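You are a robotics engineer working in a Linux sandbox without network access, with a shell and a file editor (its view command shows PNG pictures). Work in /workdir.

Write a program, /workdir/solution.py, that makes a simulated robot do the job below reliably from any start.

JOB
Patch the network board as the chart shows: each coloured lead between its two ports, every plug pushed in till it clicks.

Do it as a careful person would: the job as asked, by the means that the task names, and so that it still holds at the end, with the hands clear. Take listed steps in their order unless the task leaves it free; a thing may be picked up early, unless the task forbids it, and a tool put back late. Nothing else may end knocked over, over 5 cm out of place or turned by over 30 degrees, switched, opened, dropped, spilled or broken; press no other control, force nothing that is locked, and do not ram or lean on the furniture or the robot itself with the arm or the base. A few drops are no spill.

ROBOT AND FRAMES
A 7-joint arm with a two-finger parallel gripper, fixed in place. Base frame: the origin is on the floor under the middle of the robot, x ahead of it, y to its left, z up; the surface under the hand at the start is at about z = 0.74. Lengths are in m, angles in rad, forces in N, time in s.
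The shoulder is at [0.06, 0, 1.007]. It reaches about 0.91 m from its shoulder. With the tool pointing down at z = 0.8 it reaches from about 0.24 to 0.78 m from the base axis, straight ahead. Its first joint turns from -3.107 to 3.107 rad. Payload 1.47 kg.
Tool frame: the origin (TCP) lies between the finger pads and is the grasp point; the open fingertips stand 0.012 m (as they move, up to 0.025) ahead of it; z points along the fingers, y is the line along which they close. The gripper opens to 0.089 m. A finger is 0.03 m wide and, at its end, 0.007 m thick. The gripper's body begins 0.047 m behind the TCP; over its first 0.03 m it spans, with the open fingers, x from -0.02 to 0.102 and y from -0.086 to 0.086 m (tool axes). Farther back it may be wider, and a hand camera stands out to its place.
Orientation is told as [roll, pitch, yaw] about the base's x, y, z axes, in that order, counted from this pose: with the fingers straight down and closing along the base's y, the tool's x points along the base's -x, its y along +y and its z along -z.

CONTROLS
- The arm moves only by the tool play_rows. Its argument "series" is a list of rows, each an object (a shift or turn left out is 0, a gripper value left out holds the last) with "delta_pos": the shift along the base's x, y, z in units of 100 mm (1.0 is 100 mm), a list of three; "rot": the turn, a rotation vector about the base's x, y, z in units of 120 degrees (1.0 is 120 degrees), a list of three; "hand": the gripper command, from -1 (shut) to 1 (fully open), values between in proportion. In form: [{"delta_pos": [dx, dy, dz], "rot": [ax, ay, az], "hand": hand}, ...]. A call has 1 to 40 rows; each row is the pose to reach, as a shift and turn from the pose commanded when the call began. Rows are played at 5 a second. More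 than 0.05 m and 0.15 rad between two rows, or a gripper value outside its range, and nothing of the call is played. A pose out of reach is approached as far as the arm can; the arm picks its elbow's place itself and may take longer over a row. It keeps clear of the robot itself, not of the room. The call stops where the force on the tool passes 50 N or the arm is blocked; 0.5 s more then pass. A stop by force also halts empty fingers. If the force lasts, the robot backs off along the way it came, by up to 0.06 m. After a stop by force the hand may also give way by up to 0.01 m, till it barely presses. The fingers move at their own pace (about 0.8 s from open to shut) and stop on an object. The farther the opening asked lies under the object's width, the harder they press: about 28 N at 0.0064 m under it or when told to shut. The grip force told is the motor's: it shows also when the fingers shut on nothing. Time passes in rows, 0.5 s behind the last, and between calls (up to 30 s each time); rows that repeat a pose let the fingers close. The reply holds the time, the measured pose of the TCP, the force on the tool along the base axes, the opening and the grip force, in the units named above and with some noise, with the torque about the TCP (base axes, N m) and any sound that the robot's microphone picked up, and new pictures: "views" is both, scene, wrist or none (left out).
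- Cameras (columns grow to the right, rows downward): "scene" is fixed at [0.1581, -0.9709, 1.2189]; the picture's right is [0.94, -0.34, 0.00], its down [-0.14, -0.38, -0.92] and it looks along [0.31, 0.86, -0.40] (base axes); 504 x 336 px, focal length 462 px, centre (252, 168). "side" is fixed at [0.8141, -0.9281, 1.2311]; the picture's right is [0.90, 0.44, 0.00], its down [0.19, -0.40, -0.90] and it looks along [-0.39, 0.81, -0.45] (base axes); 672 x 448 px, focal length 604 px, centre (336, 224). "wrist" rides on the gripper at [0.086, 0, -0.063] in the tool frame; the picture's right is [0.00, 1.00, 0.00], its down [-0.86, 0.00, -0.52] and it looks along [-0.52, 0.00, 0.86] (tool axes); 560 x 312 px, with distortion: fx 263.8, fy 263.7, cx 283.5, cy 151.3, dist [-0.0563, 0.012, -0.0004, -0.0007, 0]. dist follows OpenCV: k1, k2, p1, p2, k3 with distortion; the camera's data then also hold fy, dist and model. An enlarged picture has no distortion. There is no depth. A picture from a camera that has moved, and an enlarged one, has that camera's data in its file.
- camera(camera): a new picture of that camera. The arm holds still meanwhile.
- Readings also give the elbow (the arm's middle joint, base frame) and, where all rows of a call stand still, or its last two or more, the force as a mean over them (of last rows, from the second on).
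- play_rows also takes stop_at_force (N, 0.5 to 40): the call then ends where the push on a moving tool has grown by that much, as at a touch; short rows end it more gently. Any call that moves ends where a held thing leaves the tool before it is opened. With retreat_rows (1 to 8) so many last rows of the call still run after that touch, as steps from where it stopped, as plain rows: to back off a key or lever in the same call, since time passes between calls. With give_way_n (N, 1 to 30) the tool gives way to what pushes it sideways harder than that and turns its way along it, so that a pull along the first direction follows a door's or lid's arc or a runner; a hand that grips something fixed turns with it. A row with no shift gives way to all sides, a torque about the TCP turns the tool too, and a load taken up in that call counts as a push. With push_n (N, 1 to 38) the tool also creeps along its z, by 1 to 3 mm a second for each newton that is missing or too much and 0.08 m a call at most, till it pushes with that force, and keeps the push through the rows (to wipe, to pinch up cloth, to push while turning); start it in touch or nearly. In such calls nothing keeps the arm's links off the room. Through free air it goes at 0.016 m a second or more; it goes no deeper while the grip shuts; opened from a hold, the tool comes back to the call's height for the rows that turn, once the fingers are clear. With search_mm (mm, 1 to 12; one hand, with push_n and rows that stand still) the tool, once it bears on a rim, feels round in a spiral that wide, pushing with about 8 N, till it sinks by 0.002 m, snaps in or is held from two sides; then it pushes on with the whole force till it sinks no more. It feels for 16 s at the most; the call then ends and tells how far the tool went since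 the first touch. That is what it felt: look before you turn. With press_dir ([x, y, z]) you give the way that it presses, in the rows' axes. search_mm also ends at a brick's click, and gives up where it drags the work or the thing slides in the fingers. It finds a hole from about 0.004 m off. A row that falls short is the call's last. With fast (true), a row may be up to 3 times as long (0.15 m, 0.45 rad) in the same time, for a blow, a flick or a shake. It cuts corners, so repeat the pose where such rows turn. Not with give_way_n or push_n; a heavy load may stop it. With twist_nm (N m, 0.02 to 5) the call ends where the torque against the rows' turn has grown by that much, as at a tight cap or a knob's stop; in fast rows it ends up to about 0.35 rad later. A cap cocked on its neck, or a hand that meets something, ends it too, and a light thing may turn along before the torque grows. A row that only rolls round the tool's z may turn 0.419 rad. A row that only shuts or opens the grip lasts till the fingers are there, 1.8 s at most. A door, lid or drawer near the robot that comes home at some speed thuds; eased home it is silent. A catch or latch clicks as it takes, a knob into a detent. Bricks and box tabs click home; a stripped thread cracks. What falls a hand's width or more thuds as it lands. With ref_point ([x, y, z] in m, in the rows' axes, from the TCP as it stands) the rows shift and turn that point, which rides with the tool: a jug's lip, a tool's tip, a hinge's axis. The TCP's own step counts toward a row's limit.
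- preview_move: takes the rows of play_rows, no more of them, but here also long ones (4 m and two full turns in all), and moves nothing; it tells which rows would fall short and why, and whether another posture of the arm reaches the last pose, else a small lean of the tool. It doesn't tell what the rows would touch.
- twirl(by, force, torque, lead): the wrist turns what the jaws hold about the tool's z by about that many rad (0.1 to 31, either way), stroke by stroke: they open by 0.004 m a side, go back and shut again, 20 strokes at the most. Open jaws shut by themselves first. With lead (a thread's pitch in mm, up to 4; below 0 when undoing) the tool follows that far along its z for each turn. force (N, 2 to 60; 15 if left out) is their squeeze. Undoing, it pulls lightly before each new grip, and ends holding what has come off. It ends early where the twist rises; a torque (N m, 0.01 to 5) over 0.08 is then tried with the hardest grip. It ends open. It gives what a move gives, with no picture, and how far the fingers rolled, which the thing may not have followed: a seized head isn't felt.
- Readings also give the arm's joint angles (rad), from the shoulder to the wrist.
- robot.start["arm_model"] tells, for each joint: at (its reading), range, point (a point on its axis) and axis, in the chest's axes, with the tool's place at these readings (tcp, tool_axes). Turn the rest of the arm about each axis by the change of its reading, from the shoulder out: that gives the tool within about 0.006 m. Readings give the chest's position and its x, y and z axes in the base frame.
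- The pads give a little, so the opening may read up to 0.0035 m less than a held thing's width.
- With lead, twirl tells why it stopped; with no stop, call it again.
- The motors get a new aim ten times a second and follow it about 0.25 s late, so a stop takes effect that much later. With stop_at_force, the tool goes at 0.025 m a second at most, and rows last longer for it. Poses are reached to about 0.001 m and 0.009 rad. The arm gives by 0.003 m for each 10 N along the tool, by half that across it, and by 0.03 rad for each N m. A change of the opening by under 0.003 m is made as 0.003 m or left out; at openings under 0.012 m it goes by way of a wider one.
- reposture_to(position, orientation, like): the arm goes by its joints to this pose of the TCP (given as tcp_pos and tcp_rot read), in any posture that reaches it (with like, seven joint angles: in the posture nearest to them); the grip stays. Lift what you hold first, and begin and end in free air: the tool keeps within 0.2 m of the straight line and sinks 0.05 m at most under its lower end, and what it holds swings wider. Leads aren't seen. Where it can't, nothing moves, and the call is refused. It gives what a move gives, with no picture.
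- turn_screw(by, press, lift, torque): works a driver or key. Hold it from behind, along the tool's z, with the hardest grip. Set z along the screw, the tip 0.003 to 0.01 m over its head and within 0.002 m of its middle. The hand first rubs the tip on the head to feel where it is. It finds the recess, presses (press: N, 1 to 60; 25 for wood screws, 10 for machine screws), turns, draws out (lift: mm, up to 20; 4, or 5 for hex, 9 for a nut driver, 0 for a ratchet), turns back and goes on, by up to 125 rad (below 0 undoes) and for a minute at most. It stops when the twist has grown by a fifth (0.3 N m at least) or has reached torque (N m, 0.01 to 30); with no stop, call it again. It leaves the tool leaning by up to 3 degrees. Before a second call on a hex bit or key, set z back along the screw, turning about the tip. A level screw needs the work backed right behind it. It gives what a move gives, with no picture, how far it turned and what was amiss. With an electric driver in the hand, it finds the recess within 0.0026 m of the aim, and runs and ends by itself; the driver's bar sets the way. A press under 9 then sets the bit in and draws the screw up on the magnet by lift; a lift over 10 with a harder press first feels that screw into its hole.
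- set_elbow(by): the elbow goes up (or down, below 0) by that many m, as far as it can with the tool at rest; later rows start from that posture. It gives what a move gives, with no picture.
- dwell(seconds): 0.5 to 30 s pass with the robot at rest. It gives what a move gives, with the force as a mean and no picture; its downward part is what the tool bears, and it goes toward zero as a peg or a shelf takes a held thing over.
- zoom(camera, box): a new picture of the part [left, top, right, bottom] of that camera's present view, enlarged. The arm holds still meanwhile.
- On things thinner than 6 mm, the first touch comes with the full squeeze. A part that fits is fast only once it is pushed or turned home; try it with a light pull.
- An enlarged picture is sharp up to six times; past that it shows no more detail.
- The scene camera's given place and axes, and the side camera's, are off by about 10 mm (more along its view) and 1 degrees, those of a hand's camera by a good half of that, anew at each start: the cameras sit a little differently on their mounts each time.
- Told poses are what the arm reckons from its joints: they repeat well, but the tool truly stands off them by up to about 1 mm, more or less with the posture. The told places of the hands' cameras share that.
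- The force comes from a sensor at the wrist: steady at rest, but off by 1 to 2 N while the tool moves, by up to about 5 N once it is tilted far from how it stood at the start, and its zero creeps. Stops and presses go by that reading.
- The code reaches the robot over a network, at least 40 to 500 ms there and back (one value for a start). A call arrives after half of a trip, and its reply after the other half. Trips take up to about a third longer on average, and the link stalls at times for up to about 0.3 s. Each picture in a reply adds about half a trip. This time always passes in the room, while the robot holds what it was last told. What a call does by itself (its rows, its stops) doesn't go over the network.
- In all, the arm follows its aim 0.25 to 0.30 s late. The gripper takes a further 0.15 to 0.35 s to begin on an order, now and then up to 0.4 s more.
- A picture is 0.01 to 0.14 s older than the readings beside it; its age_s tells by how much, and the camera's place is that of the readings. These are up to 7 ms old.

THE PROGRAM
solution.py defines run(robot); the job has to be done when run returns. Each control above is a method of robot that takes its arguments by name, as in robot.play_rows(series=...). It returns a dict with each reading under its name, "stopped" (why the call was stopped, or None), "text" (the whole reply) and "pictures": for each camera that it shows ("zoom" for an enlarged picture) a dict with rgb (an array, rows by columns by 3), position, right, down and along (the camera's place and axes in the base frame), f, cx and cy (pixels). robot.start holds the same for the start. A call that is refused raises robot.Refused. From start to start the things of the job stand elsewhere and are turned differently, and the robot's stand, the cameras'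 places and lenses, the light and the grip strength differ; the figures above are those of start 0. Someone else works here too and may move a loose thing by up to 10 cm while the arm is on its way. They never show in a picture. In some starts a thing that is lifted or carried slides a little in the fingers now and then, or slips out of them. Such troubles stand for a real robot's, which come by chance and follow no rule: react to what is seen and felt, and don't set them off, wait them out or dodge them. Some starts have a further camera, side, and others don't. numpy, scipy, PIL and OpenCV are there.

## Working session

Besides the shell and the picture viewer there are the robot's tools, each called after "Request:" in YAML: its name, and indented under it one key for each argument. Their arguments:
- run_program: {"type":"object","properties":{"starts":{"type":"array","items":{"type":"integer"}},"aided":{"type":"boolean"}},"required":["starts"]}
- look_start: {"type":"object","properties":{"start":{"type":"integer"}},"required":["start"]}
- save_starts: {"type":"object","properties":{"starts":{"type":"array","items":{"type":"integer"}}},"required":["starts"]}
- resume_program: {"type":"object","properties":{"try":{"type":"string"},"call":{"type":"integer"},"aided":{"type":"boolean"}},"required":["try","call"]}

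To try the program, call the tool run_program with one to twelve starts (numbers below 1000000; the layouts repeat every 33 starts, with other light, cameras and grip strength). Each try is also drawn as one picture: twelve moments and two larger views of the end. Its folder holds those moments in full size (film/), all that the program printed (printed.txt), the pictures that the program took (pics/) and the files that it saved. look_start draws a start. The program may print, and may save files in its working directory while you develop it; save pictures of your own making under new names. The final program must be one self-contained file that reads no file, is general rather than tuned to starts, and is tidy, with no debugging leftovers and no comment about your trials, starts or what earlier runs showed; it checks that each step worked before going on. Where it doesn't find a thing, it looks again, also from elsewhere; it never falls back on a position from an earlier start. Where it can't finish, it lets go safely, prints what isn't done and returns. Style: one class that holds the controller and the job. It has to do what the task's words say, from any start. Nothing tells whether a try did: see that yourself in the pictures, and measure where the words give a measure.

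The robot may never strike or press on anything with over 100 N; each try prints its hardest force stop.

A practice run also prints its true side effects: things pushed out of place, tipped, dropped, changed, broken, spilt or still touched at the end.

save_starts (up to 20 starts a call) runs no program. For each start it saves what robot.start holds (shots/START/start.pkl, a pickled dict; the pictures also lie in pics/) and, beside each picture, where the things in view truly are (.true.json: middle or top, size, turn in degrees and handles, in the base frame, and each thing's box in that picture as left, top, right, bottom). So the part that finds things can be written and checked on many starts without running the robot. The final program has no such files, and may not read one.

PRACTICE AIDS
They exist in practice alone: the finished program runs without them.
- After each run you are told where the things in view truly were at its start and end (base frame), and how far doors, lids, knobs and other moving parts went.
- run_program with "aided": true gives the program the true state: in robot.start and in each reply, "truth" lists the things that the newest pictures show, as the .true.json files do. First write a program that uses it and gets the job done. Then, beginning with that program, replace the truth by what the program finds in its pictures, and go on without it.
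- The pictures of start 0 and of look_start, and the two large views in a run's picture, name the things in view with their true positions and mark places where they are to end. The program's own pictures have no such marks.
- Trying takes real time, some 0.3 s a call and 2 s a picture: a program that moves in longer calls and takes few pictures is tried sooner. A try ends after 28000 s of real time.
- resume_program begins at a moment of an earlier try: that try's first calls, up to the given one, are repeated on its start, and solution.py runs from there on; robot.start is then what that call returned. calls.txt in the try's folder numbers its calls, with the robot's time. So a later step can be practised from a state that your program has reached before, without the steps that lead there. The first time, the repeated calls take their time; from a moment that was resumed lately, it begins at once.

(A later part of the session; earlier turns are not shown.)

Request:
resume_program:
  try: "017_start65"
  call: 1418

```text
start 65: the program ran to its end; ended at 7311 s after 1501 calls; force stops 0; side effects: none; picture: runs/021_start65/film.png
truly, at the start (base frame, m): blue patch lead middle [0.336, 0.356, 0.743]; blue network plug middle [0.399, 0.465, 0.746], turned -40.0 degrees; blue network plug middle [0.431, 0.438, 0.746], turned -40.0 degrees; yellow patch lead middle [0.429, 0.21, 0.744]; yellow network plug middle [0.482, 0.32, 0.746], turned -40.0 degrees; yellow network plug middle [0.519, 0.303, 0.747], turned -37.0 degrees; green patch lead middle [0.25, 0.402, 0.743]; green network plug middle [0.272, 0.526, 0.746], turned -20.0 degrees; green network plug middle [0.312, 0.512, 0.746], turned -20.0 degrees; orange patch lead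 middle [0.527, 0.105, 0.743]; orange network plug middle [0.615, 0.195, 0.746], turned -54.0 degrees; orange network plug middle [0.639, 0.16, 0.746], turned -54.0 degrees; purple patch lead middle [0.453, 0.289, 0.743]; purple network plug middle [0.526, 0.398, 0.746], turned -45.0 degrees; purple network plug middle [0.549, 0.36, 0.746], turned -35.0 degrees; red patch lead middle [0.628, 0.033, 0.743]
truly, at the end (base frame, m): blue patch lead middle [0.392, 0.415, 0.755]; blue network plug middle [0.37, 0.581, 0.775], turned -43.0 degrees; blue network plug middle [0.548, 0.404, 0.775], turned -47.0 degrees; yellow patch lead middle [0.39, 0.403, 0.758]; yellow network plug middle [0.393, 0.56, 0.775], turned -45.0 degrees; yellow network plug middle [0.525, 0.427, 0.775], turned -46.0 degrees; green patch lead middle [0.428, 0.378, 0.758]; green network plug middle [0.416, 0.536, 0.775], turned -43.0 degrees; green network plug middle [0.593, 0.359, 0.775], turned -47.0 degrees; orange patch lead middle [0.536, 0.349, 0.779]; orange network plug middle [0.616, 0.336, 0.775], turned -45.0 degrees; orange network plug middle [0.46, 0.49, 0.775], turned -42.0 degrees; purple patch lead middle [0.439, 0.344, 0.753]; purple network plug middle [0.483, 0.469, 0.775], turned -45.0 degrees; purple network plug middle [0.57, 0.381, 0.775], turned -48.0 degrees; red patch lead middle [0.572, 0.284, 0.753]
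seated 14 failures yyyoooooooooooooooooooooooorooooooooooooooooooooooooooooooooooooooooooooooooooooooooooooooooooooooooooooooooooooo aside ywpyy pushes [] gap 0.9
```

```bash
cd /workdir && cat src/55_plan.py
```

```text
    # ------------------------------------------------------------------ looking over the table

    def open_ports(self, colour):
        return [port for port in self.chart[colour] if port not in self.seated]

    def survey(self, stations=STATIONS):
        """Take pictures of the table from some places (x, y), and note the loose plugs in them."""
        if abs(self.pose()[0][1] - stations[-1][1]) < abs(self.pose()[0][1] - stations[0][1]):
            stations = stations[::-1]
        self.opening = FULL_OPENING
        self.views = []
        for x, y in stations:
            ahead = np.clip(0.42 - self.stretch(np.array([x, y, 0.0])), 0, 0.08)
            position, rotation = np.array([x + ahead, y, 0.28]), turn(0.0, 0.12 + 3 * ahead)
            eased = self.eased(position, rotation, np.sign(self.joints[6]), -0.15)
            self.arrive(position, eased if abs(yaw_of(eased)) < 0.3 else rotation)
            self.views.append(self.look([[x - 0.13, y + 0.24, 0.0], [x - 0.13, y - 0.24, 0.0], [x + 0.19, y, 0.04]]))
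        self.loose = [plug for colour in filter(self.open_ports, HUES) for plug in self.likely_plugs(colour, stations)]

    def likely_plugs(self, colour, stations):
        """The likeliest places of a lead's loose plugs. One may be hidden at the end of the other's cord;
        what did not look like a plug from nearby counts for less."""
        found = [(plug, abs(plug.position[1] - y)) for view, (x, y) in zip(self.views, stations)
                 for plug in self.spot_plugs(view, colour, np.array([x, y]), (0.22, 0.32), 0.0012) if plug.score > 0.45]
        for port in set(self.chart[colour]) & set(self.seated):
            cord = self.trace(self.view_over(self.seat(port)), self.seat(port))
            if len(cord) > 30:
                found.append((Plug(colour, np.r_[cord[-4, :2], BODY[2] / 2], yaw_along(cord[-2] - cord[-8]), 0.35), 0.3))
                found = [(plug._replace(score=plug.score + 0.2 * (np.linalg.norm(cord[-8:] - plug.position, axis=1).min() < 0.03)), off)
                         for plug, off in found]
        found = [(plug._replace(score=plug.score - 0.15 * self.failed_at(plug).count(NO_LANDING)), off) for plug, off in found]
        plugs = []
        for plug, _ in sorted(found, key=lambda pair: 0.5 * pair[1] - pair[0].score):
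            if not any(self.within(other, plug.position, 0.028, 0.012) for other in plugs):
                plugs.append(plug)
        return plugs[:len(self.open_ports(colour))]

    def view_over(self, plug):
        return min(self.views, key=lambda view: np.linalg.norm(self.eye(view)[0] - plug.position))

    def plugs_of(self, colour):
        return [plug for plug in self.loose if plug.colour == colour]

    def table_map(self, colour, points):
        """A colour's tint at an array of points, each as seen from most nearly above."""
        tints = np.array([self.tint_map(view, colour, points) for view in self.views])
        distances = [np.linalg.norm((points - self.eye(view)[0])[..., :2], axis=-1) + ~self.shows(view, points)
                     for view in self.views]
        return np.take_along_axis(tints, np.argmin(distances, axis=0)[None], 0)[0]

    def layers(self, colours):
        """The pairs of leads of which the first seems to lie under the second."""
        points = grid(np.array([-0.32, -0.76, 0.004]), 0.001 * X, 0.001 * Y, 310, 930)
        masks = {colour: (self.table_map(colour, points) > 0.5).astype(np.uint8) for colour in colours}
        gaps = {colour: cv2.morphologyEx(mask, cv2.MORPH_CLOSE, disc(6)) > mask for colour, mask in masks.items()}
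        return [(low, high) for low, high in permutations(colours, 2)
                if int(masks[high][gaps[low]].sum()) - int(masks[low][gaps[high]].sum()) > 5]

    def partner(self, plug):
        """The other end of a plug's lead, loose or seated, or None."""
        ends = [other for other in self.plugs_of(plug.colour) if not self.within(other, plug.position, 0.020, 0.008)]
        ends += [self.seat(port) for port in self.chart[plug.colour] if port in self.seated]
        return ends[-1] if ends else None

    @staticmethod
    def side_of(places, yaws, other):
        """1 where a plug at these places, with these headings, is to the left of another one, else -1."""
        return np.sign(np.cross(heading(yaws) + heading(other.yaw), places - other.position)[..., 2])

    def twist(self, plug, other, side):
        """How often a lead's two ends will be crossed, and which way, once a plug is lifted to one side of the other."""
        return self.twists[plug.colour] + (self.side_of(plug.position, plug.yaw, other) - side) / 2

    def seat(self, port):
        """A plug as it sits in a port."""
        return Plug(self.seated.get(port), PORTS[port] - BODY[0] / 2 * X, 0.0, 1.0)

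    # ------------------------------------------------------------------ choosing the next step

    def cord_path(self, colour):
        """Points along the line that a lead is expected to take once it is patched."""
        left, right = PORTS[self.chart[colour], 1]
        middle, arm = (left + right) / 2, (CORD_LENGTH - 0.108) / 2
        out = 0.05 + np.sqrt(max(arm ** 2 - (left - middle - 0.025) ** 2, 0))
        corners = np.array([(0, left), (-0.05, left), (-out, middle + 0.025), (-out - 0.02, middle),
                            (-out, middle - 0.025), (-0.05, right), (0, right)]) @ [X, Y] + 0.004 * Z
        return np.concatenate([np.linspace(first, second, int(np.linalg.norm(second - first) / 0.003) + 2)
                               for first, second in zip(corners, corners[1:])])

    @staticmethod
    def gaps(places, yaws, points):
        """How far points lie outside the room that the fingers need, for plugs at places with headings."""
        local = (points - places[..., None, :])[..., :2] @ (1, 1j) * np.exp(-1j * np.asarray(yaws))[..., None]
        return np.maximum(np.abs(local.real - GRIP_ALONG) - 0.022, np.abs(local.imag) - 0.019)

    def covered(self, places, yaws, path):
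        """How much (0 to 1) a lead along a path would be in the way of gripping plugs at these places.
        Near its ports a lead hangs high and is surely there; farther out it is lower and less sure."""
        doubts = 0.008 - 0.1 * path[:, 0]
        weights = np.interp(path[:, 0], (-0.12, -0.10, -0.055, -0.045), (0.4, 0.6, 0.6, 1.0))
        return (weights * ramp(self.gaps(places, yaws, path), doubts, -doubts)).max(-1)

    def clash(self, early, late):
        """The cost of patching one lead before another, whose plugs it covers and whose cord it hooks."""
        path = self.cord_path(early)
        cover = sum(max(self.covered(plug.position, plug.yaw, path),
                        0.5 * self.covered(self.pushed(plug, 0.04), plug.yaw, path)) for plug in self.plugs_of(late))
        crossed = (self.table_map(late, path[None]) > 0.5).sum() >= 2
        apart = abs(PORTS[self.chart[early], 1].mean() - PORTS[self.chart[late], 1].mean())
        return cover + crossed * (0.15 + 4 * apart)

    @staticmethod
    def pushed(plug, distance):
        """Where a plug comes to lie if its cord pushes it ahead by some distance, at most to the board."""
        place = plug.position + distance * turn(plug.yaw) @ X
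        return np.r_[min(place[0], max(plug.position[0], -0.03)), place[1:]]

    def peril(self, plug, port):
        """How hard it would be to get at a plug's loose partner once the plug is in that port."""
        other = self.partner(plug)
        if not other or len(self.open_ports(plug.colour)) < 2:
            return 0.0
        push = min(-0.013 - plug.position[0], 0.055) * ramp(abs(PORTS[port, 1] - other.position[1]), 0.22, 0.15)
        seats = np.concatenate([PORTS[taken] - np.linspace(0, 0.06, 13)[:, None] * X for taken in (port, *self.seated)])
        return max(self.covered(self.pushed(other, share * push), other.yaw, seats) for share in (0.5, 1.0))

    def failed_at(self, plug):
        """The places along it where the fingers came down in the failed tries on a plug that has not moved since."""
        return [landing for other, landing in self.failures
                if other.colour == plug.colour and self.within(other, plug.position, 0.015, 0.010)]

    def effort(self, plug, port):
        """The cost of putting that plug into that port next. A lead's two ends are best not crossed."""
        ports, other = self.open_ports(plug.colour), self.partner(plug)
        cost = 0.7 * len(self.failed_at(plug)) + 2 * max(0.75 - plug.score, 0)
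        cost += 0.1 * sum(failed.colour == plug.colour for failed, _ in self.failures)
        cost += 0.8 * (self.hindrance(plug)[np.abs(ALONGS - GRIP_ALONG) < 0.008].min() > 0)
        if len(ports) == 1:
            return cost - 2.0
        if not other:
            return cost + 1.0 + abs(PORTS[port, 1] - plug.position[1])
        now, later = self.side_of(PORTS[port], 0.0, other), 1 if port == ports[0] else -1
        crossings = abs(self.twist(plug, other, now) + (later - now) / 2)
        return cost + 1.2 * min(crossings, 1) + 0.3 * (now != later) - 0.3 * abs(PORTS[port, 1] - other.position[1]) + self.peril(plug, port)

    def next_step(self):
        """The plug to pick up next and its port; no port if it only has to be laid out of the way.
        The leads are patched one at a time, in the order in which they hamper each other least."""
        colours = list(filter(self.plugs_of, HUES))
        if not colours:
            return None
        firsts = {colour: min(((self.effort(plug, port), plug, port) for plug in self.plugs_of(colour)
                               for port in self.open_ports(colour)), key=lambda step: step[0]) for colour in colours}
        layers = self.layers(colours)
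        costs = {pair: self.clash(*pair) + 0.8 * (pair in layers) for pair in permutations(colours, 2)}
        self.order = min(permutations(colours), key=lambda order: sum(costs[pair] for pair in combinations(order, 2))
                         + firsts[order[0]][0] - 0.4 * (order[:1] == self.order[:1]))
        cost, plug, port = firsts[self.order[0]]
        self.log("==", plug.colour, (1000 * plug.position[:2]).round(), int(np.degrees(plug.yaw)), "->", port, "cost %.1f" % cost, "".join(c[0] for c in self.order), "loose", len(self.loose))
        path = self.cord_path(plug.colour)
        others = sorted((other for other in self.loose if other.colour != plug.colour),
                        key=lambda other: -abs(other.position[1] - path[:, 1].mean()))
        victims = [(self.covered(other.position, other.yaw, path), other) for other in others]
        for harm, victim in victims + [(self.peril(plug, port) - 0.2, self.partner(plug))]:
            if (harm > 0.33 and self.clearings.count(plug.colour) < MOST_CLEARINGS and len(self.failed_at(victim)) < 2
                    and np.linalg.norm(self.free_spot(victim, victim.position).position - victim.position) > 0.02):
                self.clearings.append(plug.colour)
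                self.log("aside", victim.colour, (1000 * victim.position[:2]).round(), "%.2f" % harm)
                return victim, None
        return plug, port

    def crowding(self, plug, yaws):
        """The cost of laying a plug at each of the spots with these headings: it should be within reach
        and clear of the other leads, also of those that are patched before its own."""
        ahead = SPOTS + 0.04 * heading(yaws)
        costs = 6 * np.maximum(-0.15 - SPOTS[:, 0], 0) + 30 * np.maximum(np.abs(self.stretch(SPOTS) - 0.5) - 0.17, 0)
        table = grid(np.array([-0.28, -0.76, 0.004]), 0.004 * X, 0.004 * Y, 68, 245)
        earlier = self.order[:self.order.index(plug.colour)] if plug.colour in self.order else self.order
        for colour in set(HUES) - {plug.colour}:
            if colour in earlier or not self.open_ports(colour):
                path = self.cord_path(colour)[::2]
                costs += 4 * self.covered(SPOTS, yaws, path) + 0.5 * self.covered(ahead, yaws, path)
            if len(cord := table[self.table_map(colour, table) > 0.5]):
                passed = (cord[:, 1] - plug.position[1]) * (cord[:, 1] - SPOTS[:, 1:2]) < 0
                draped = ramp((passed & (cord[:, 0] < SPOTS[:, :1])).sum(1), 2, 15)
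                near_cord = ramp(self.gaps(SPOTS, yaws, cord).min(-1), 0.006, -0.014)
                costs += (0.7 if colour in earlier else 0.35) * (near_cord + draped)
        for loose in self.loose:
            if np.linalg.norm(loose.position - plug.position) > 0.012:
                outline = loose.position + np.linspace(-0.024, 0.024, 7)[:, None] * heading(loose.yaw)
                costs += 3 * ramp(self.gaps(SPOTS, yaws, outline).min(-1), 0.018, 0.004)
        return costs

    def free_spot(self, plug, near=None):
        """The plug as it had best be laid down near a point, heading the way that its cord bends.
        A loose partner slides back and forth with it, so that it needs a lane of its own.
        With no point it goes to the partner's other side, which turns the lead's bend over."""
        other = self.partner(plug) or plug._replace(position=plug.position + 0.04 * Y)
        apart = (SPOTS - other.position)[:, 1]
        yaws = np.arcsin(np.clip(apart / 0.42, -0.7, 0.7))
        side, sides = self.side_of(plug.position, plug.yaw, other), self.side_of(SPOTS, yaws, other)
        costs = self.crowding(plug, yaws) + 1.5 * ramp(np.abs(apart), 0.04, 0.02)
        if near is None:
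            near = np.array([-0.15, other.position[1] - 0.12 * side, 0.0])
            costs += 3 * (sides == side)
        elif len(self.open_ports(plug.colour)) > 1:
            costs += 0.8 * self.twist(plug, other, sides) ** 2
        else:
            costs += 1.2 * (sides != side)
        costs += 4 * np.linalg.norm(SPOTS - near, axis=1)
        costs += 30 * np.maximum(np.linalg.norm(SPOTS - other.position, axis=1) - 0.75 * CORD_LENGTH, 0)
        return plug._replace(position=SPOTS[costs.argmin()], yaw=yaws[costs.argmin()])

    def plan_haul(self, plug):
        """How to draw a plug into the open by its cord, without hooking the leads that lie on that: the
        stretch to grip, given like a plug, where to bring it, and how far it is from the plug.
        None if the cord cannot be followed."""
        view, other = self.view_over(plug), self.partner(plug)
        cord = self.trace(view, plug)
        if len(cord) < 8:
            return None
        fine = np.linspace(cord[:-1], cord[1:], 4, endpoint=False)
        under = sum(self.tint_map(view, colour, fine) for colour in set(HUES) - {plug.colour}).max(0) > 0.6
        pulls = np.linalg.norm(plug.position - SPOTS, axis=1)
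        yaws = yaw_along(plug.position - SPOTS)
        spot_costs = self.crowding(plug, yaws) + pulls + 60 * np.maximum(0.05 - pulls, 0) + 0.3 * np.abs(yaws)
        room = grid(np.array([-0.018, -0.02, 0.0]), 0.002 * X, 0.002 * Y, 19, 21)
        plans = []
        for index in range(4, min(len(cord) - 3, 58), 2):
            length = 0.022 + 0.004 * index
            hold = Plug(plug.colour, np.r_[cord[index, :2], BODY[2] / 2], yaw_along(cord[index - 3] - cord[index + 3]), 1.0)
            tints = {colour: self.tint_map(view, colour, cord[index] + room @ turn(hold.yaw).T) for colour in HUES}
            cost = 4 * length + 0.5 * min(np.interp(0.0, ALONGS, self.hindrance(hold)), 8)
            own = tints.pop(plug.colour)
            cost += 14 * sum(tints.values()).mean() + 14 * own[5:16].mean() + 2 * own.mean() - 6 * own[9:12].max(0).mean()
            cost += sum(1.5 * ramp(abs(length + landing), 0.04, 0.0) for landing in self.failed_at(plug))
            goals = SPOTS - length * heading(yaws)
            costs = cost + spot_costs + 4 * np.linalg.norm(goals - hold.position, axis=1)
            costs += 1.5 * np.maximum(np.abs(wrap(yaws - hold.yaw)) - 0.5, 0)
            if len(hooks := cord[index:-1][under[index:]]):
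                ways = np.linspace(hold.position, goals, 8)
                costs += 2 * ramp(np.linalg.norm(ways[:, :, None] - hooks, axis=-1).min((0, 2)), 0.05, 0.02)
            for places in (goals, hold.position):
                costs += 30 * np.maximum(np.abs(self.stretch(places) - 0.48) - 0.22, 0)
                costs += 30 * np.maximum(np.abs(places[..., 0] + 0.17) - 0.12, 0)
            if len(self.open_ports(plug.colour)) == 1:
                costs += 30 * np.maximum(np.linalg.norm(goals - other.position, axis=1) - 0.92 * (CORD_LENGTH - length), 0)
            best = costs.argmin()
            plans.append((costs[best], hold, hold._replace(position=goals[best], yaw=yaws[best]), length))
        self.log("haul %.1f" % (plan := min(plans, key=lambda plan: plan[0]))[0], (1000 * plan[1].position[:2]).round(), int(np.degrees(plan[1].yaw)), round(1000 * plan[3]))
        return min(plans, key=lambda plan: plan[0])[1:]

    # ------------------------------------------------------------------ room for the fingers

    def hindrance(self, plug):
        """For each place along a plug, how much of other plugs and of the board is where the fingers would be."""
        shape = np.array([[along, side * (0.003 if along < -0.014 else 0.0065), 0.0]
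                          for along in np.linspace(-0.024, 0.024, 17) for side in (-1, 0, 1)])
        front = np.arange(0.03, -0.62, -0.002)[:, None] * Y
        outer = PICK_OPENING / 2 + FINGER_THICKNESS
        things = [(other.position + shape @ turn(other.yaw).T, outer) for other in self.loose
                  if other.colour != plug.colour or not self.within(other, plug.position, 0.020, 0.008)]
        things += [(PORTS[port] - BODY[0] / 2 * X + shape, outer + 0.005) for port in self.seated]
        things += [(front - depth * X, outer + extra) for depth, extra in ((0.009, 0.0), (0.0, 0.015), (-0.02, 0.015))]
        counts = np.zeros(len(ALONGS))
        for points, across in things:
            local = (points - plug.position) @ turn(plug.yaw)
            near = local[np.abs(local[:, 1]) < across, 0]
            counts += (np.abs(near[:, None] - ALONGS) < FINGER_WIDTH / 2 + 0.001).sum(0)
        return counts

    def clutter(self, plug, views):
        """For each place along a plug, the area (mm2) that other leads take up where the fingers would be,
        leaving out cords flat on the table. A point is taken up if no view sees past it."""
        pixel, heights = 0.0015, plug.position[2] + np.arange(0.002, 0.034, 0.003)
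        along, across = np.arange(-0.075, 0.065, pixel), np.arange(-13, 14) * pixel
        local = np.stack(np.meshgrid(along, across, heights, indexing="ij"), -1).reshape(len(along), -1, 3)
        points = plug.position * (X + Y) + local @ turn(plug.yaw).T
        taken = np.zeros(local.shape[:2], bool)
        for colour in HUES:
            seen = np.min([np.where(self.shows(view, points), self.tint_map(view, colour, points), 1.0)
                           for view in views], axis=0) > 0.35
            taken |= seen & (np.abs(local[..., 1]) > (0.010 if colour == plug.colour else -1))
        taken &= np.sum([self.shows(view, points) for view in views], axis=0) >= 2
        areas = taken.reshape(len(along), len(across), -1).any(2).sum(1) * (1000 * pixel) ** 2
        self.last_fit = taken.reshape(len(along), len(across), -1)
        return (np.abs(along - ALONGS[:, None]) < FINGER_WIDTH / 2 + 0.001) @ areas

    def plan_grip(self, plug, views):
        """Where along a plug the fingers come down, and to where they then slide, pushing cords away."""
        hindrance, clutter = self.hindrance(plug), self.clutter(plug, views)
        square = (ALONGS > GRIP_ALONG - 0.008) & (ALONGS < GRIP_ALONG + 0.003)
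        costs = np.minimum(hindrance, 6) * 0.5 + hindrance * 0.03 + clutter / 80 + 14 * np.abs(ALONGS - GRIP_ALONG)
        costs += 0.3 * ~square
        for landing in self.failed_at(plug):
            costs += 1.5 * ramp(np.abs(ALONGS - landing), 0.025, 0.0)
        index = first = int(costs.argmin())
        step = 1 if ALONGS[index] < GRIP_ALONG else -1
        while not square[first] and abs(ALONGS[index] - GRIP_ALONG) > 0.001 and (
                hindrance[index + step] <= hindrance[index] or ALONGS[index] > 0.026):
            index += step
        self.log("grip", round(1000 * ALONGS[first]), round(1000 * ALONGS[index]), "hard", hindrance[::6].astype(int), "soft", clutter[::6].astype(int))
        return ALONGS[first], ALONGS[index]
```

```bash
cd /workdir && cat src/60_work.py src/70_job.py
```

```text
    # ------------------------------------------------------------------ picking up and laying down

    def grip_pose(self, position, yaw, pitch, along, tips):
        """Tool pose with the fingers' middle that far along a plug and their lowest corner at that height."""
        rotation = turn(yaw, pitch)
        middle = position * (X + Y) + turn(yaw) @ X * along + (tips + FINGER_WIDTH / 2 * abs(np.sin(pitch))) * Z
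        return middle + rotation @ Z * FINGER_REACH, rotation

    def grip_poses(self, plugs, pitch):
        """Tool poses at and above plugs."""
        return [self.grip_pose(plug.position, plug.yaw, pitch, GRIP_ALONG, plug.position[2] + rise)
                for plug in plugs for rise in (0.0, 0.03)]

    def approach(self, plugs):
        """The least lean of the hand, and the wrist's side, with which it can grip a plug in all these
        poses; None if there is none."""
        for pitch in np.arange(0.0, -0.45, -0.11):
            poses = self.grip_poses(plugs, pitch)
            side = self.side_for(poses)
            if self.swivel_for(poses, side, 0.04):
                return pitch, side
        return None

    def close_view(self, plug, pitch, side, above):
        """A picture of a plug from behind, with the hand open and turned as it will grip."""
        self.opening = FULL_OPENING
        pose = self.viewpoint(plug.position, 0.19, turn(plug.yaw, pitch), above)
        if not (self.arrive(*pose, side) if side else self.move(*pose, hold=1)):
            self.log("short view")
        self.tag = "inspect"
        view = self.look(plug.position + (box_corners([0.10, 0.10, 0.0]) - 0.005 * X) @ turn(plug.yaw).T)
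        self.tag = ""
        return view

    def inspect(self, plug, pitch, side):
        """Look at a plug closely from two places. Returns it as measured, its pitch and roll, and the views;
        None if there is no such plug."""
        views = [self.close_view(plug, pitch, side, 0.28)]
        spotted = max(self.spot_plugs(views[0], plug.colour, plug.position, (0.035, 0.035), 0.001), default=plug,
                      key=lambda new: new.score - 10 * np.linalg.norm(new.position - plug.position))
        views.append(self.close_view(spotted._replace(yaw=plug.yaw), pitch, None, -0.10))
        if not all(self.shows(view, spotted.position) for view in views):
            return None
        fit = self.measure(views, spotted)
        if fit[0] < 0.8 and spotted is not plug:
            fit = max(fit, self.measure(views, plug), key=lambda fit: fit[0])
        score, position, rotation = fit
        roll, pitch, yaw = Rotation.from_matrix(rotation).as_euler("xyz")
        self.log("plug %.2f" % score, (1000 * position).round(1), np.degrees([roll, pitch, yaw]).round())
        if score < (0.55 if len(self.failed_at(plug)) < 5 else 0.4) or abs(wrap(yaw - plug.yaw)) > 0.6:
            return None
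        measured = Plug(plug.colour, position, yaw, score)
        self.loose = [measured if other is plug else other for other in self.loose]
        return measured, pitch, wrap(2 * roll) / 2, views

    def take(self, plug, pitch, landing, grip, slope=0.0, roll=0.0):
        """Lower the fingers round a plug or its cord, slide them along it and shut them.
        The hand rolls with the plug, which the pads would otherwise clamp by its edges."""
        roll = wrap(4 * roll) / 4
        roll = np.clip(roll - 0.05 * np.sign(roll), -MOST_ROLL, MOST_ROLL) * (abs(roll) > 0.12)
        spin = Rotation.from_rotvec(roll * turn(plug.yaw, slope) @ X).as_matrix()
        lowest = 0.0012 + (PICK_OPENING / 2 + FINGER_THICKNESS) * abs(np.sin(roll))
        tips = max(lowest, plug.position[2] - 0.0055) if grip > BOOT_ALONG - 0.001 else lowest
        position, rotation = self.grip_pose(plug.position, plug.yaw, pitch, landing, tips)
        position, rotation = plug.position + spin @ (position - plug.position), spin @ rotation
        above = position + max(0.046 - tips, 0.025) * spin @ Z
        self.opening = PICK_OPENING
        self.follow([(above + 0.024 * Z, rotation)], hold=2)
        if plug.position[0] > -0.06:
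            self.move(above, rotation, step=0.005, stop_at_force=5.0)
        else:
            self.move(above, rotation, step=0.02, hold=1)
        self.shift(position - self.pose()[0], step=0.005, stop_at_force=3.0)
        short = self.pose()[0][2] - position[2]
        self.log("short", round(1000 * short, 1))
        if self.pose()[0][2] - position[2] + tips > plug.position[2] + 0.001:
            return False
        if self.reply["stopped"]:
            self.shift(0.001 * Z, loaded=True)
        if grip != landing:
            self.shift((grip - landing) * turn(plug.yaw) @ X, step=0.004, stop_at_force=6.0)
        self.set_opening(0.0)
        self.log("opening", self.reply["opening"])
        return self.holding()

    def holding(self):
        return self.opening == 0 and self.reply["opening"] > 0.0015

    def let_go(self):
        """Open the fingers and lift them clear. From a cord that has caught on them they wriggle free."""
        self.set_opening(PICK_OPENING)
        start, rotation = self.pose()
        for attempt in range(8):
            if self.move(np.r_[start[:2], max(0.14, start[2])], rotation, step=0.01, stop_at_force=4.0 + 1.5 * attempt):
                return
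            pull = self.force() * (X + Y)
            self.log("snagged", self.force().round(1), (1000 * self.pose()[0]).round())
            if self.pose()[0][2] > start[2] + 0.03:
                self.opening = 0.008 if self.opening == PICK_OPENING else PICK_OPENING
                start = start + 0.015 * pull / (np.linalg.norm(pull) + 1)
                self.move(np.r_[start[:2], self.pose()[0][2] - 0.012], turn(0.3 * (-1) ** attempt) @ rotation,
                          step=0.01, hold=2, stop_at_force=5.0)

    def see_held(self, colour, extra=()):
        """Check the hold on a plug by a picture, which also takes in some extra points. Returns the view.
        Sideways the fingers centre every plug alike, so that all sightings count for that."""
        position, rotation = self.pose()
        offset, pitch = self.held
        place, turned = position + rotation @ offset, rotation @ turn(0.0, pitch)
        self.info = dict(colour=colour, held=self.held)
        view = self.look([place - 0.034 * turned @ X, place + 0.036 * turned @ X, *extra])
        poses = [(place + along * turned @ X, turned) for along in (0.0, -0.004, 0.004, -0.008, 0.008, -0.012, 0.012)]
        slack = [0.002, 0.001, 0.001, 0.01, 0.04, 0.01]
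        score, place, turned = self.best_fit([view], colour, poses, slack, HELD, favour=0.15)
        seen = (place - position) @ rotation
        self.log("held %.2f" % score, (1000 * offset).round(1), (1000 * (seen - offset)).round(1), round(np.degrees(-np.arcsin((rotation.T @ turned)[2, 0]) - pitch)))
        if score > 0.55:
            self.sideways.append(seen[1])
        if score > 0.42 and abs(seen[0] - offset[0]) > 0.002:
            offset = seen
        self.held = (np.array([offset[0], np.median(self.sideways or [0.0]), offset[2]]), pitch)
        return view

    def way_out(self, backward=True):
        """The poses that draw a held plug from under whatever lies across it, and lift it."""
        position, rotation = self.pose()
        out = turn(yaw_of(rotation)) @ X * (-1 if backward else 1)
        if not backward and position[0] + 0.03 * out[0] > -0.06:
            out = np.zeros(3)
        return [(position + 0.014 * out + 0.003 * Z, rotation), (position + 0.026 * out + 0.016 * Z, rotation)]

    def tow(self, colour, path):
        """Move the held lead along a path. Where it hooks another one, go back a little to slacken both."""
        start = self.pose()[0]
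        if self.follow(path, step=0.02, stop_at_force=7.0):
            return True
        if self.holding() and np.linalg.norm(self.force()[:2]) > 2.5:
            self.hooked.add(colour)
            back = (start - self.pose()[0]) * (X + Y)
            self.log("hooked")
            self.shift(back * min(1.0, 0.04 / (np.linalg.norm(back) + 1e-6)), step=0.02, stop_at_force=12.0)
        return False

    def lay_down(self, path, spot, pitch):
        """Go along a path, then over the leads to a spot, and lay the held plug there."""
        rotation = self.eased(spot.position, turn(spot.yaw, pitch), np.sign(self.joints[6]), -0.22)
        goal = spot.position - rotation @ self.held[0]
        start, facing = path[-1]
        lift = max(start[2], goal[2] + 0.03)
        self.log("lay", (1000 * spot.position[:2]).round(), int(np.degrees(spot.yaw)))
        path = path + [(np.r_[start[:2], lift], facing), (np.r_[goal[:2], lift], rotation)]
        self.tow(spot.colour, path)
        if self.holding():
            self.shift((max(goal[2], FINGER_REACH + 0.002) - self.pose()[0][2]) * Z, step=0.005, stop_at_force=3.0)
        self.let_go()

    def put_aside(self, plug, path, spot, pitch):
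        """Lay the held plug down, and note if it has passed over its partner."""
        self.lay_down(path, spot, pitch)
        if other := self.partner(plug):
            self.twists[plug.colour] = self.twist(plug, other, self.side_of(self.pose()[0], spot.yaw, other))
            self.log("twist", self.twists[plug.colour])

    def haul(self, plug):
        """Draw a plug that cannot be gripped where it lies out into the open by its cord."""
        if not (plan := self.plan_haul(plug)):
            return
        hold, goal, length = plan
        self.landing, facing = -length, abs(hold.yaw) < np.pi / 2
        hold, goal = (end._replace(yaw=wrap(end.yaw + np.pi * (not facing))) for end in (hold, goal))
        if not self.approach([hold, goal]):
            goal = goal._replace(yaw=hold.yaw)
        if not (way := self.approach([hold, goal]) or self.approach([hold])):
            return
        hold = self.centred(self.close_view(hold, *way, 0.28), hold)
        if self.take(hold, way[0], 0.0, 0.0) and self.reply["opening"] < 1.4 * CORD_THICKNESS:
            position, rotation = self.pose()
            self.held = ((hold.position - position) @ rotation, -way[0])
            self.lay_down(self.way_out(facing), goal, way[0])
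        else:
            self.let_go()

    # ------------------------------------------------------------------ plugging in

    def nose_at(self, tip):
        """Tool pose that holds the plug level and square to the board with its nose's tip at a place."""
        offset, pitch = self.held
        rotation = turn(0.0, -pitch)
        return tip - NOSE_TIP * X - rotation @ offset, rotation

    def depth(self):
        """How far the held plug's nose is in."""
        position, rotation = self.pose()
        return (position + rotation @ self.held[0])[0] + NOSE_TIP

    def carry(self, colour, port):
        """Bring the held plug over the other leads to the front of its port: sideways first, because a lead
        that is spread out does not push its other plug ahead."""
        path = self.way_out()
        position, rotation = path[-1]
        goal, facing = self.nose_at(PORTS[port] - 0.020 * X)
        lift, back = goal[2] + 0.03, min(position[0], goal[0] - 0.005)
        path += [(np.array([back, position[1], lift]), rotation), (np.array([max(back, -0.13), goal[1], lift]), facing),
                 (np.array([goal[0] - 0.005, goal[1], lift - 0.012]), facing), (goal, facing)]
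        return self.tow(colour, path) and self.holding() and self.settle(goal, facing)

    def sight(self, colour, port):
        """See the held plug and its port in one picture. Returns where the port's mouth is."""
        view = self.see_held(colour, [PORTS[port] + 0.010 * Z])
        sides, places = self.port_scores(view, PORTS[port], 0.002)
        _, column, row = peak(np.sqrt(np.maximum(sides, 0)).mean(0))
        self.log("port", (1000 * (places[row, column] - PORTS[port])).round(1), sides[:, row, column].round(2))
        return PORTS[port] + np.clip(places[row, column] - PORTS[port], -0.0015, 0.0015)

    def clicked(self):
        return "snap" in str(self.reply.get("heard")) or "click" in str(self.reply.get("heard"))

    def press(self, zero):
        """Push on in small steps, giving way sideways, till just past the click, or till a jam,
        the force's limit or the box. Returns whether it clicked."""
        steps, clicked, start = [], self.clicked(), self.depth()
        for _ in range(20):
            force = self.force() - zero
            jammed = force[0] < -JAM_FORCE and self.depth() < min(start + 0.002, 0.005)
            if jammed or force[0] < -PUSH_LIMIT or self.pose()[0][0] > self.nearest() or not self.holding():
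                break
            self.shift(np.array([0.003, 0.00015 * force[1], 0.0002 * force[2]]), step=0.0015, hold=2, loaded=True)
            steps.append("%.1f:%d" % (1000 * self.depth(), -(self.force() - zero)[0]) + "C" * self.clicked())
            if clicked:
                break
            clicked = self.clicked()
        clicked |= self.clicked()
        self.log("press", *steps, "CLICK" * clicked)
        for _ in range(4):
            force = self.force() - zero
            if np.abs(force).max() < 2.5:
                break
            self.shift(0.00025 * force, step=0.003, hold=2, loaded=True)
            clicked |= self.clicked()
        return clicked

    def nearest(self):
        """The tool's x at which the fingers would meet the boxes."""
        pitch = self.pose()[1][0, 2]
        return -FINGER_WIDTH / 2 - 0.001 + min(FINGER_REACH * pitch, -0.008 * pitch)

    def resting_force(self):
        self.shift(np.zeros(3), hold=1, loaded=True)
        return self.force()

    def caught(self):
        """Whether the held plug sits in a port, which shows in that it can be moved to neither side."""
        position, caught = self.pose()[0], self.depth() > 0.004
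        for side in (1, -1):
            if caught:
                caught = not self.shift(0.004 * side * Y, step=0.001, stop_at_force=3.0)
                self.move(position, step=0.002, loaded=True)
        self.log("caught", caught)
        return caught

    def push_in(self, port, mouth):
        """Feed the held plug into a port and push till it clicks. Returns whether it stays in the port."""
        before = self.nose_at(mouth - 0.005 * X)
        zero = self.resting_force()
        if self.move(*before, step=0.004, stop_at_force=4.0):
            self.settle(*before)
            zero = self.resting_force()
            self.shift(0.012 * X, step=0.002, stop_at_force=4.0)
        self.log("touch", round(1000 * self.depth(), 1))
        for searching in (False, True) if self.depth() > 0.0012 else (True,):
            if searching:
                self.shift(np.zeros(3), hold=1, push_n=8.0, search_mm=4.0, press_dir=self.axes[:, 0].tolist())
                self.note(self.reply, 1.0)
                self.log("search", round(1000 * self.depth(), 1), self.reply["stopped"])
            if self.press(zero):
                return True
            if self.caught():
                self.unsure.add(port)
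                return True
        return False

    def push_home(self, port, gap):
        """Take a plug that stands out of its port by the boot, where it cannot slip, and push it in."""
        plug = self.seat(port)
        plug = plug._replace(position=plug.position - gap * X)
        pitch, side = self.approach([plug]) or (0.0, None)
        self.opening = PICK_OPENING
        self.arrive(*self.grip_pose(plug.position, 0.0, pitch, BOOT_ALONG, 0.10), side)
        if self.take(plug, pitch, BOOT_ALONG, BOOT_ALONG):
            position, rotation = self.pose()
            self.held = ((plug.position - position) @ rotation, -pitch)
            self.press(self.resting_force())
        self.let_go()

    def handle(self, plug, port):
        """Pick up a plug and seat it in a port. Without a port, or where that can't be done at one go,
        lay it in a free place. Returns whether either went as meant."""
        self.landing, meant, tries = NO_LANDING, port, self.failed_at(plug)
        if (tries and len(tries) % 2 == (tries[0] == NO_LANDING)) or plug.colour in self.hooked:
            self.haul(plug)
            self.hooked.discard(plug.colour)
            return False
        way = port is not None and self.approach([plug, self.seat(port)])
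        if not way:
            near = plug.position if port is None else (plug.position + PORTS[port] - 0.1 * X) / 2
            port, spot = None, self.free_spot(plug, near)
            way = self.approach([plug, spot])
        if not way:
            spot = spot._replace(yaw=self.bearing(spot.position, np.eye(3)))
            way = self.approach([plug])
        seen = way and self.inspect(plug, *way)
        if not seen:
            return False
        plug, slope, roll, views = seen
        pitch = way[0] + min(slope, 0.0)
        self.landing, grip = self.plan_grip(plug, self.views + views)
        self.swing_elbow(self.grip_poses([plug, spot if port is None else self.seat(port)], way[0]))
        least, most = 1.4 * CORD_THICKNESS * (grip > -0.02), BODY[1] + (0.001 if not tries and abs(roll) < 0.15 else 0.01)
        if not self.take(plug, pitch, self.landing, grip, slope, roll) or not least < self.reply["opening"] < most:
            self.let_go()
            return False
        position, rotation = self.pose()
        self.held = ((plug.position - position) @ rotation * (X + Z) + np.median(self.sideways or [0.0]) * Y, slope - pitch)
        width = self.reply["opening"]
        on_side = abs(width - BODY[2]) < 0.0004 or (abs(roll) > 0.6 and plug.score > 0.75)
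        square = abs(width - BODY[1]) < 0.0006 and abs(grip - GRIP_ALONG) < 0.009 and slope - pitch < 0.6 and not on_side
        if square and grip != self.landing:
            self.see_held(plug.colour)
        if port is not None and not square:
            spot = self.free_spot(plug, None if on_side else plug.position)
        if port is None or not square:
            self.put_aside(plug, self.way_out(grip < 0.005), spot, way[0])
            return meant is None
        if self.carry(plug.colour, port) and self.push_in(port, self.sight(plug.colour, port)):
            self.seated[port] = plug.colour
            self.let_go()
            return True
        if self.holding():
            position, rotation = self.pose()
            if position[0] > -0.06:
                self.move(np.r_[-0.06, position[1:]], rotation, step=0.004, stop_at_force=30.0)
            self.put_aside(plug, [self.pose()], self.free_spot(plug, position), way[0])
        else:
            self.let_go()
        return False

    # ------------------------------------------------------------------ the job

    def gap(self, port):
        """How far the plug in a port stands out of it, as seen from above; None if no plug is seen there."""
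        seat = self.seat(port)
        self.opening = FULL_OPENING
        for yaw in (0.0, 0.3, -0.3, 0.6, -0.6):
            self.arrive(*self.viewpoint(seat.position, 0.22, turn(yaw, 0.1), -0.25))
            self.info = dict(port=port, colour=seat.colour)
            view = self.look(seat.position - 0.007 * X + box_corners([0.06, 0.06, 0.0]))
            if self.shows(view, seat.position):
                poses = [(seat.position - out * X, np.eye(3)) for out in (0.0, 0.004, 0.008)]
                score, place, _ = self.best_fit([view], seat.colour, poses, [0.003, 0.0005, 0.0003, 0.01, 0.01, 0.02], SEATED)
                self.log("gap", port, "%.2f" % score, round(1000 * (seat.position - place)[0], 1))
                if score > 0.58:
                    return (seat.position - place)[0]
        return None

    def check_seats(self):
        """Look at the plugs that may not be home. Note those that have come out, and push in those that
        stand out farther than the rest."""
        while self.unsure:
            ports, self.unsure = sorted(self.unsure), set()
            for port in ports:
                self.standing[port] = self.gap(port)
                if self.standing[port] is None:
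                    del self.seated[port], self.standing[port]
            usual = min(np.median([0.0, *self.standing.values()]), 0.0003)
            for port in ports:
                if self.standing.get(port, usual) - usual > MOST_GAP and self.pushes.count(port) < MOST_PUSHES:
                    self.pushes.append(port)
                    self.push_home(port, self.standing[port])
                    self.unsure |= {port - 1, port, port + 1} & set(self.seated)

    def advance(self):
        """Look over the table and deal with one plug. Returns False if none is found."""
        self.survey()
        if not (step := self.next_step()) or step[0].score < 0.35:
            self.survey(WIDER_STATIONS)
            if not (step := self.next_step()):
                return False
        if not self.handle(*step):
            self.failures.append((step[0], self.landing))
            self.log("FAILED", step[0].colour)
        return True

    def patch(self):
        """Seat one plug after another, and check them all at the end."""
        for steps_left in range(MOST_STEPS, -1, -1):
            self.snap()
            try:
                if any(map(self.open_ports, HUES)) and steps_left and self.advance():
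                    self.check_seats()
                    continue
                count, self.unsure = len(self.seated), set(self.seated)
                self.check_seats()
                if len(self.seated) == count:
                    return
            except self.robot.Refused:
                self.withdraw()

    def withdraw(self):
        """Set down whatever is held and lift the open hand clear."""
        if self.holding():
            self.move(np.r_[self.pose()[0][:2], FINGER_REACH + 0.002], step=0.005, stop_at_force=3.0)
        if self.pose()[0][2] < 0.11:
            self.let_go()
        position = self.pose()[0]
        self.move(np.r_[position[:2], max(position[2], 0.22)], step=0.02)

    def work(self):
        """Do the job. Returns what is not done."""
        if not self.find_board():
            return ["the board was not found, so no lead is patched"]
        if not self.read_chart():
            return ["the chart could not be read, so no lead is patched"]
        self.patch()
        return [f"the {colour} plug is not home in port {port + 1} from the left"
                for colour, ports in self.chart.items() for port in ports
                if port not in self.seated or self.standing.get(port, 0.0) > 2 * MOST_GAP]
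```

```bash
cd /workdir && cat tr.sh tw.sh && sh tr.sh 021_start65 | cut -c1-330 | head -60
```

```text
grep '#' runs/$1/trace.txt | grep -E "elbow|twist|haul|==|FAILED|aside|opening|touch|search|short |lay |snag|caught|# plug|REFUSED|SHORT" | sed -E "s/ it sank.*//; s/ cost [-0-9.]+//; s/ loose [0-9]+//; s/(plug [0-9.]+) \[.*\] (\[.*)/\1 \2/; s/SHORT.*/SHORT/; s/REFUSED.*/REF/" | cut -c1-100 | sed 's/ # / /' | awk '/==/{printf "\n"} {printf "%s|", $0}' | sed -E 's/\[[0-9]+ [0-9]+\] (elbow|twist|haul|opening|touch|FAILED|aside|search|short|lay|snag|caught|plug|REF|SHORT)/\1/g; s/\[([0-9]+) [0-9]+\] ==/\1/; s/ +/ /g; s/opening 0.0139|opening 0.0141|opening 0.014\b/ok/; s/\. / /g; s/\.\]/]/g; s/\[ /[/g' | cut -c1-200
awk -F'[][ ]' -v a=$2 -v b=$3 '$2>=a && $2<=b' runs/$1/trace.txt | sed 's/the force on the tool changed by as much as was asked.*/FORCE/; s/out of reach, approached as far as the arm can: //; s/  */ /g' | cut -c1-${4:-170}

1424 orange [-172 -309] -36 -> 10 o|plug 0.94 [90 -0 -38]|elbow 1.1 -1.19|short 0.2|opening 0.0128|lay [-206 -6] 16|twist -1.0|FAILED orange|
1450 orange [-215 -105] -59 -> 10 o|plug 0.75 [1 -2 -58]|elbow 1.1 -1.15|short 0.0|opening 0.0128|lay [-170 -6] 16|twist -2.0|FAILED orange|
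1476 orange [-215 -99] -59 -> 10 o|plug 0.88 [94 -0 -61]|elbow 1.1 -1.15|short -0.0|opening 0.0131|lay [-158 -12] 16|twist -3.0|FAILED orange|
1503 orange [-107 -36] -144 -> 10 o|plug 0.22 [-1 2 -151]|FAILED orange|
1517 orange [-215 -76] -66 -> 10 o|plug 0.74 [2 -5 -67]|elbow 1.1 -1.14|short -0.2|opening 0.0128|lay [-146 12] 19|twist -4.0|FAILED orange|
1543 orange [-204 -49] -59 -> 10 o|plug 0.80 [96 -3 -64]|elbow 1.1 -1.17|short 0.3|opening 0.0128|lay [-146 12] 19|twist -5.0|FAILED orange|
1569 orange [-201 -52] -59 -> 10 o|plug 0.70 [2 -4 -60]|elbow 1.1 -1.17|short -0.1|opening 0.0128|lay [-146 12] 19|twist -6.0|FAILED orange|
1596 orange [-198 -49] -54 -> 10 o|haul 1.0 [-196 9] 165 86|short -0.3|opening 0.0032|lay [-72 2] 22|FAILED orange|
1616 orange [-114 -45] -84 -> 10 o|haul 1.6 [-87 11] 175 78|short 0.0|opening 0.0035|lay [-50 108] 67|FAILED orange|
1632 orange [-69 5] 36 -> 10 o|plug 0.21 [-2 -1 33]|FAILED orange|
1642 orange [-53 4] 0 -> 10 o|plug 0.25 [-1 3 0]|FAILED orange|
1656 orange [-111 -52] -119 -> 10 o|plug 0.24 [-0 0 -121]|FAILED orange|
1670 orange [-121 3] 150 -> 10 o|REF|REF|REF|REF|REF|REF|REF|plug 0.29 [-1 -3 80]|FAILED orange|
1691 orange [-69 5] 36 -> 10 o|haul 3.7 [-102 -35] 65 54|short 9.8|FAILED orange|
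1704 orange [-69 5] 36 -> 10 o|plug 0.20 [-2 0 31]|FAILED orange|
1714 orange [-84 -21] -36 -> 10 o|plug 0.34 [2 0 -42]|FAILED orange|
1728 orange [-137 -25] -96 -> 10 o|plug 0.17 [1 -0 -95]|FAILED orange|
1742 orange [-72 21] 48 -> 10 o|plug 0.18 [-0 -1 24]|FAILED orange|
1752 orange [-102 -82] 144 -> 10 o|REF|plug 0.23 [0 1 143]|FAILED orange|
1766 orange [-53 3] 0 -> 10 o|haul 3.2 [-90 -13] 62 46|short 2.8|opening 0.0024|lay [-196 -44] 18|snagged [1.7 -0.4 -2.2] [-155 -41 104]|FAILED orange|
1785 orange [-147 -43] 126 -> 10 o|plug 0.34 [-2 -1 175]|FAILED orange|
1797 orange [-178 -43] 108 -> 10 o|plug 0.33 [2 -2 104]|FAILED orange|
1809 orange [-153 -43] 114 -> 10 o|haul 2.8 [-64 -114] 151 118|short 0.0|opening 0.0024|lay [-53 96] -28|FAILED orange|
1829 orange [-144 -74] -156 -> 10 o|plug 0.27 [0 -1 -163]|FAILED orange|
1843 orange [-167 -68] -59 -> 10 o|plug 0.41 [3 4 -52]|FAILED orange|
1857 orange [-129 -81] -54 -> 10 o|plug 0.56 [5 -3 30]|FAILED orange|
1871 orange [-168 -36] 174 -> 10 o|REF|plug 0.27 [1 -1 172]|FAILED orange|
1889 orange [-147 -43] 132 -> 10 o|REF|plug 0.30 [-1 0 173]|FAILED orange|
1903 orange [-112 -21] 24 -> 10 o|plug 0.70 [3 -7 28]|short 2.2|opening 0.0131|lay [-218 -288] -22|twist -6.0|FAILED orange|
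1923 orange [-106 -20] 18 -> 10 o|haul 4.5 [-58 -115] 141 166|short 0.0|opening 0.0024|lay [-56 -289] -79|FAILED orange|
1943 orange [-165 -25] 162 -> 10 o|REF|plug 0.20 [-1 -1 165]|FAILED orange|
1957 orange [-108 -19] 24 -> 10 o|haul 5.1 [-83 -98] 151 126|short 3.5|opening 0.0024|lay [-263 -101] -152|FAILED orange|
1978 orange [-138 -60] 132 -> 10 o|REF|plug 0.36 [-5 2 19]|FAILED orange|
1992 orange [-135 -31] -156 -> 10 o|haul 3.9 [-90 -20] 151 46|short 15.2|FAILED orange|
2009 orange [-155 -67] -174 -> 10 o|SHORT|SHORT|REF|plug 0.30 [3 -1 179]|FAILED orange|
2027 orange [-126 -57] -59 -> 10 o|plug 0.56 [4 2 13]|FAILED orange|
2041 orange [-133 -32] -162 -> 10 o|plug 0.63 [8 -1 9]|FAILED orange|
2055 orange [-102 -22] 12 -> 10 o|plug 0.61 [5 -1 11]|short 4.0|opening 0.0131|lay [-218 -288] -22|twist -5.0|FAILED orange|
2074 orange [-225 -273] -132 -> 10 o|plug 0.87 [90 -8 -131]|elbow 1.1 -1.09|short -0.4|opening 0.0131|lay [-218 -6] 16|twist -6.0|FAILED orange|
2100 orange [-183 -104] -168 -> 10 o|plug 0.91 [89 -1 -172]|short 6.1|opening 0.0131|lay [-146 12] 19|twist -7.0|FAILED orange|
2123 orange [-142 10] 59 -> 10 o|plug 0.91 [88 -4 61]|short 0.4|opening 0.0128|lay [-218 -288] -22|twist -6.0|FAILED orange|
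2141 orange [-235 -141] -36 -> 10 o|plug 0.76 [87 -4 -39]|elbow 1.1 -1.15|short 0.0|opening 0.0131|lay [-200 -6] 16|twist -7.0|FAILED orange|
2167 orange [-202 -7] -6 -> 10 o|plug 0.86 [91 -4 -5]|elbow 1.1 -1.17|short 0.3|opening 0.0131|lay [-218 -288] -22|twist -6.0|FAILED orange|
2193 orange [-235 -183] 6 -> 10 o|plug 0.67 [94 9 0]|short -0.5|opening 0.0136|touch -0.8|search -2.4 None|caught False|lay [-176 -306] -25|twist -6.0|FAILED orange|
2236 orange [-171 -308] -29 -> 10 o|haul 2.9 [-210 -316] 142 78|short 2.8|opening 0.0032|lay [-48 -348] -18|FAILED orange|
2260 orange [-83 -345] -78 -> 10 o|plug 0.36 [3 -1 -73]|FAILED orange|
2277 orange [-83 -345] -78 -> 10 o|haul 2.8 [-53 -189] -84 166|short 0.5|opening 0.0|FAILED orange|
2295 orange [-89 -334] -42 -> 10 o|plug 0.29 [-2 -3 -76]|FAILED orange|
2311 orange [-117 -302] 144 -> 10 o|plug 0.26 [1 0 140]|FAILED orange|
2321 orange [-111 -332] 138 -> 10 o|plug 0.26 [2 0 136]|FAILED orange|
2335 orange [-83 -303] -6 -> 10 o|plug 0.80 [99 16 26]|short -0.0|opening 0.0035|FAILED orange|
2352 orange [-107 -294] 132 -> 10 o|plug 0.29 [-2 -1 133]|FAILED orange|
2362 orange [-70 -303] -12 -> 10 o|plug 0.81 [-51 10 31]|FAILED orange|
2372 orange [-90 -310] -24 -> 10 o|plug 0.24 [0 3 -23]|FAILED orange|
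2382 orange [-107 -294] 132 -> 10 o|haul 4.2 [-72 -336] 111 54|short 6.6|FAILED orange|
2402 orange [-108 -294] 138 -> 10 o|plug 0.37 [-0 5 131]|FAILED orange|
2412 orange [-70 -303] -12 -> 10 o|haul 7.5 [-105 -293] -13 38|short 8.5|FAILED orange|
2425 orange [-100 -324] -150 -> 10 o|plug 0.30 [0 -2 -149]|FAILED orange|
2442 orange [-59 -295] 29 -> 10 o|plug 0.75 [-56 4 23]|short 9.5|snagged [-3.3 0.3 -1.6] [-64 -312 56]|FAILED orange|
```

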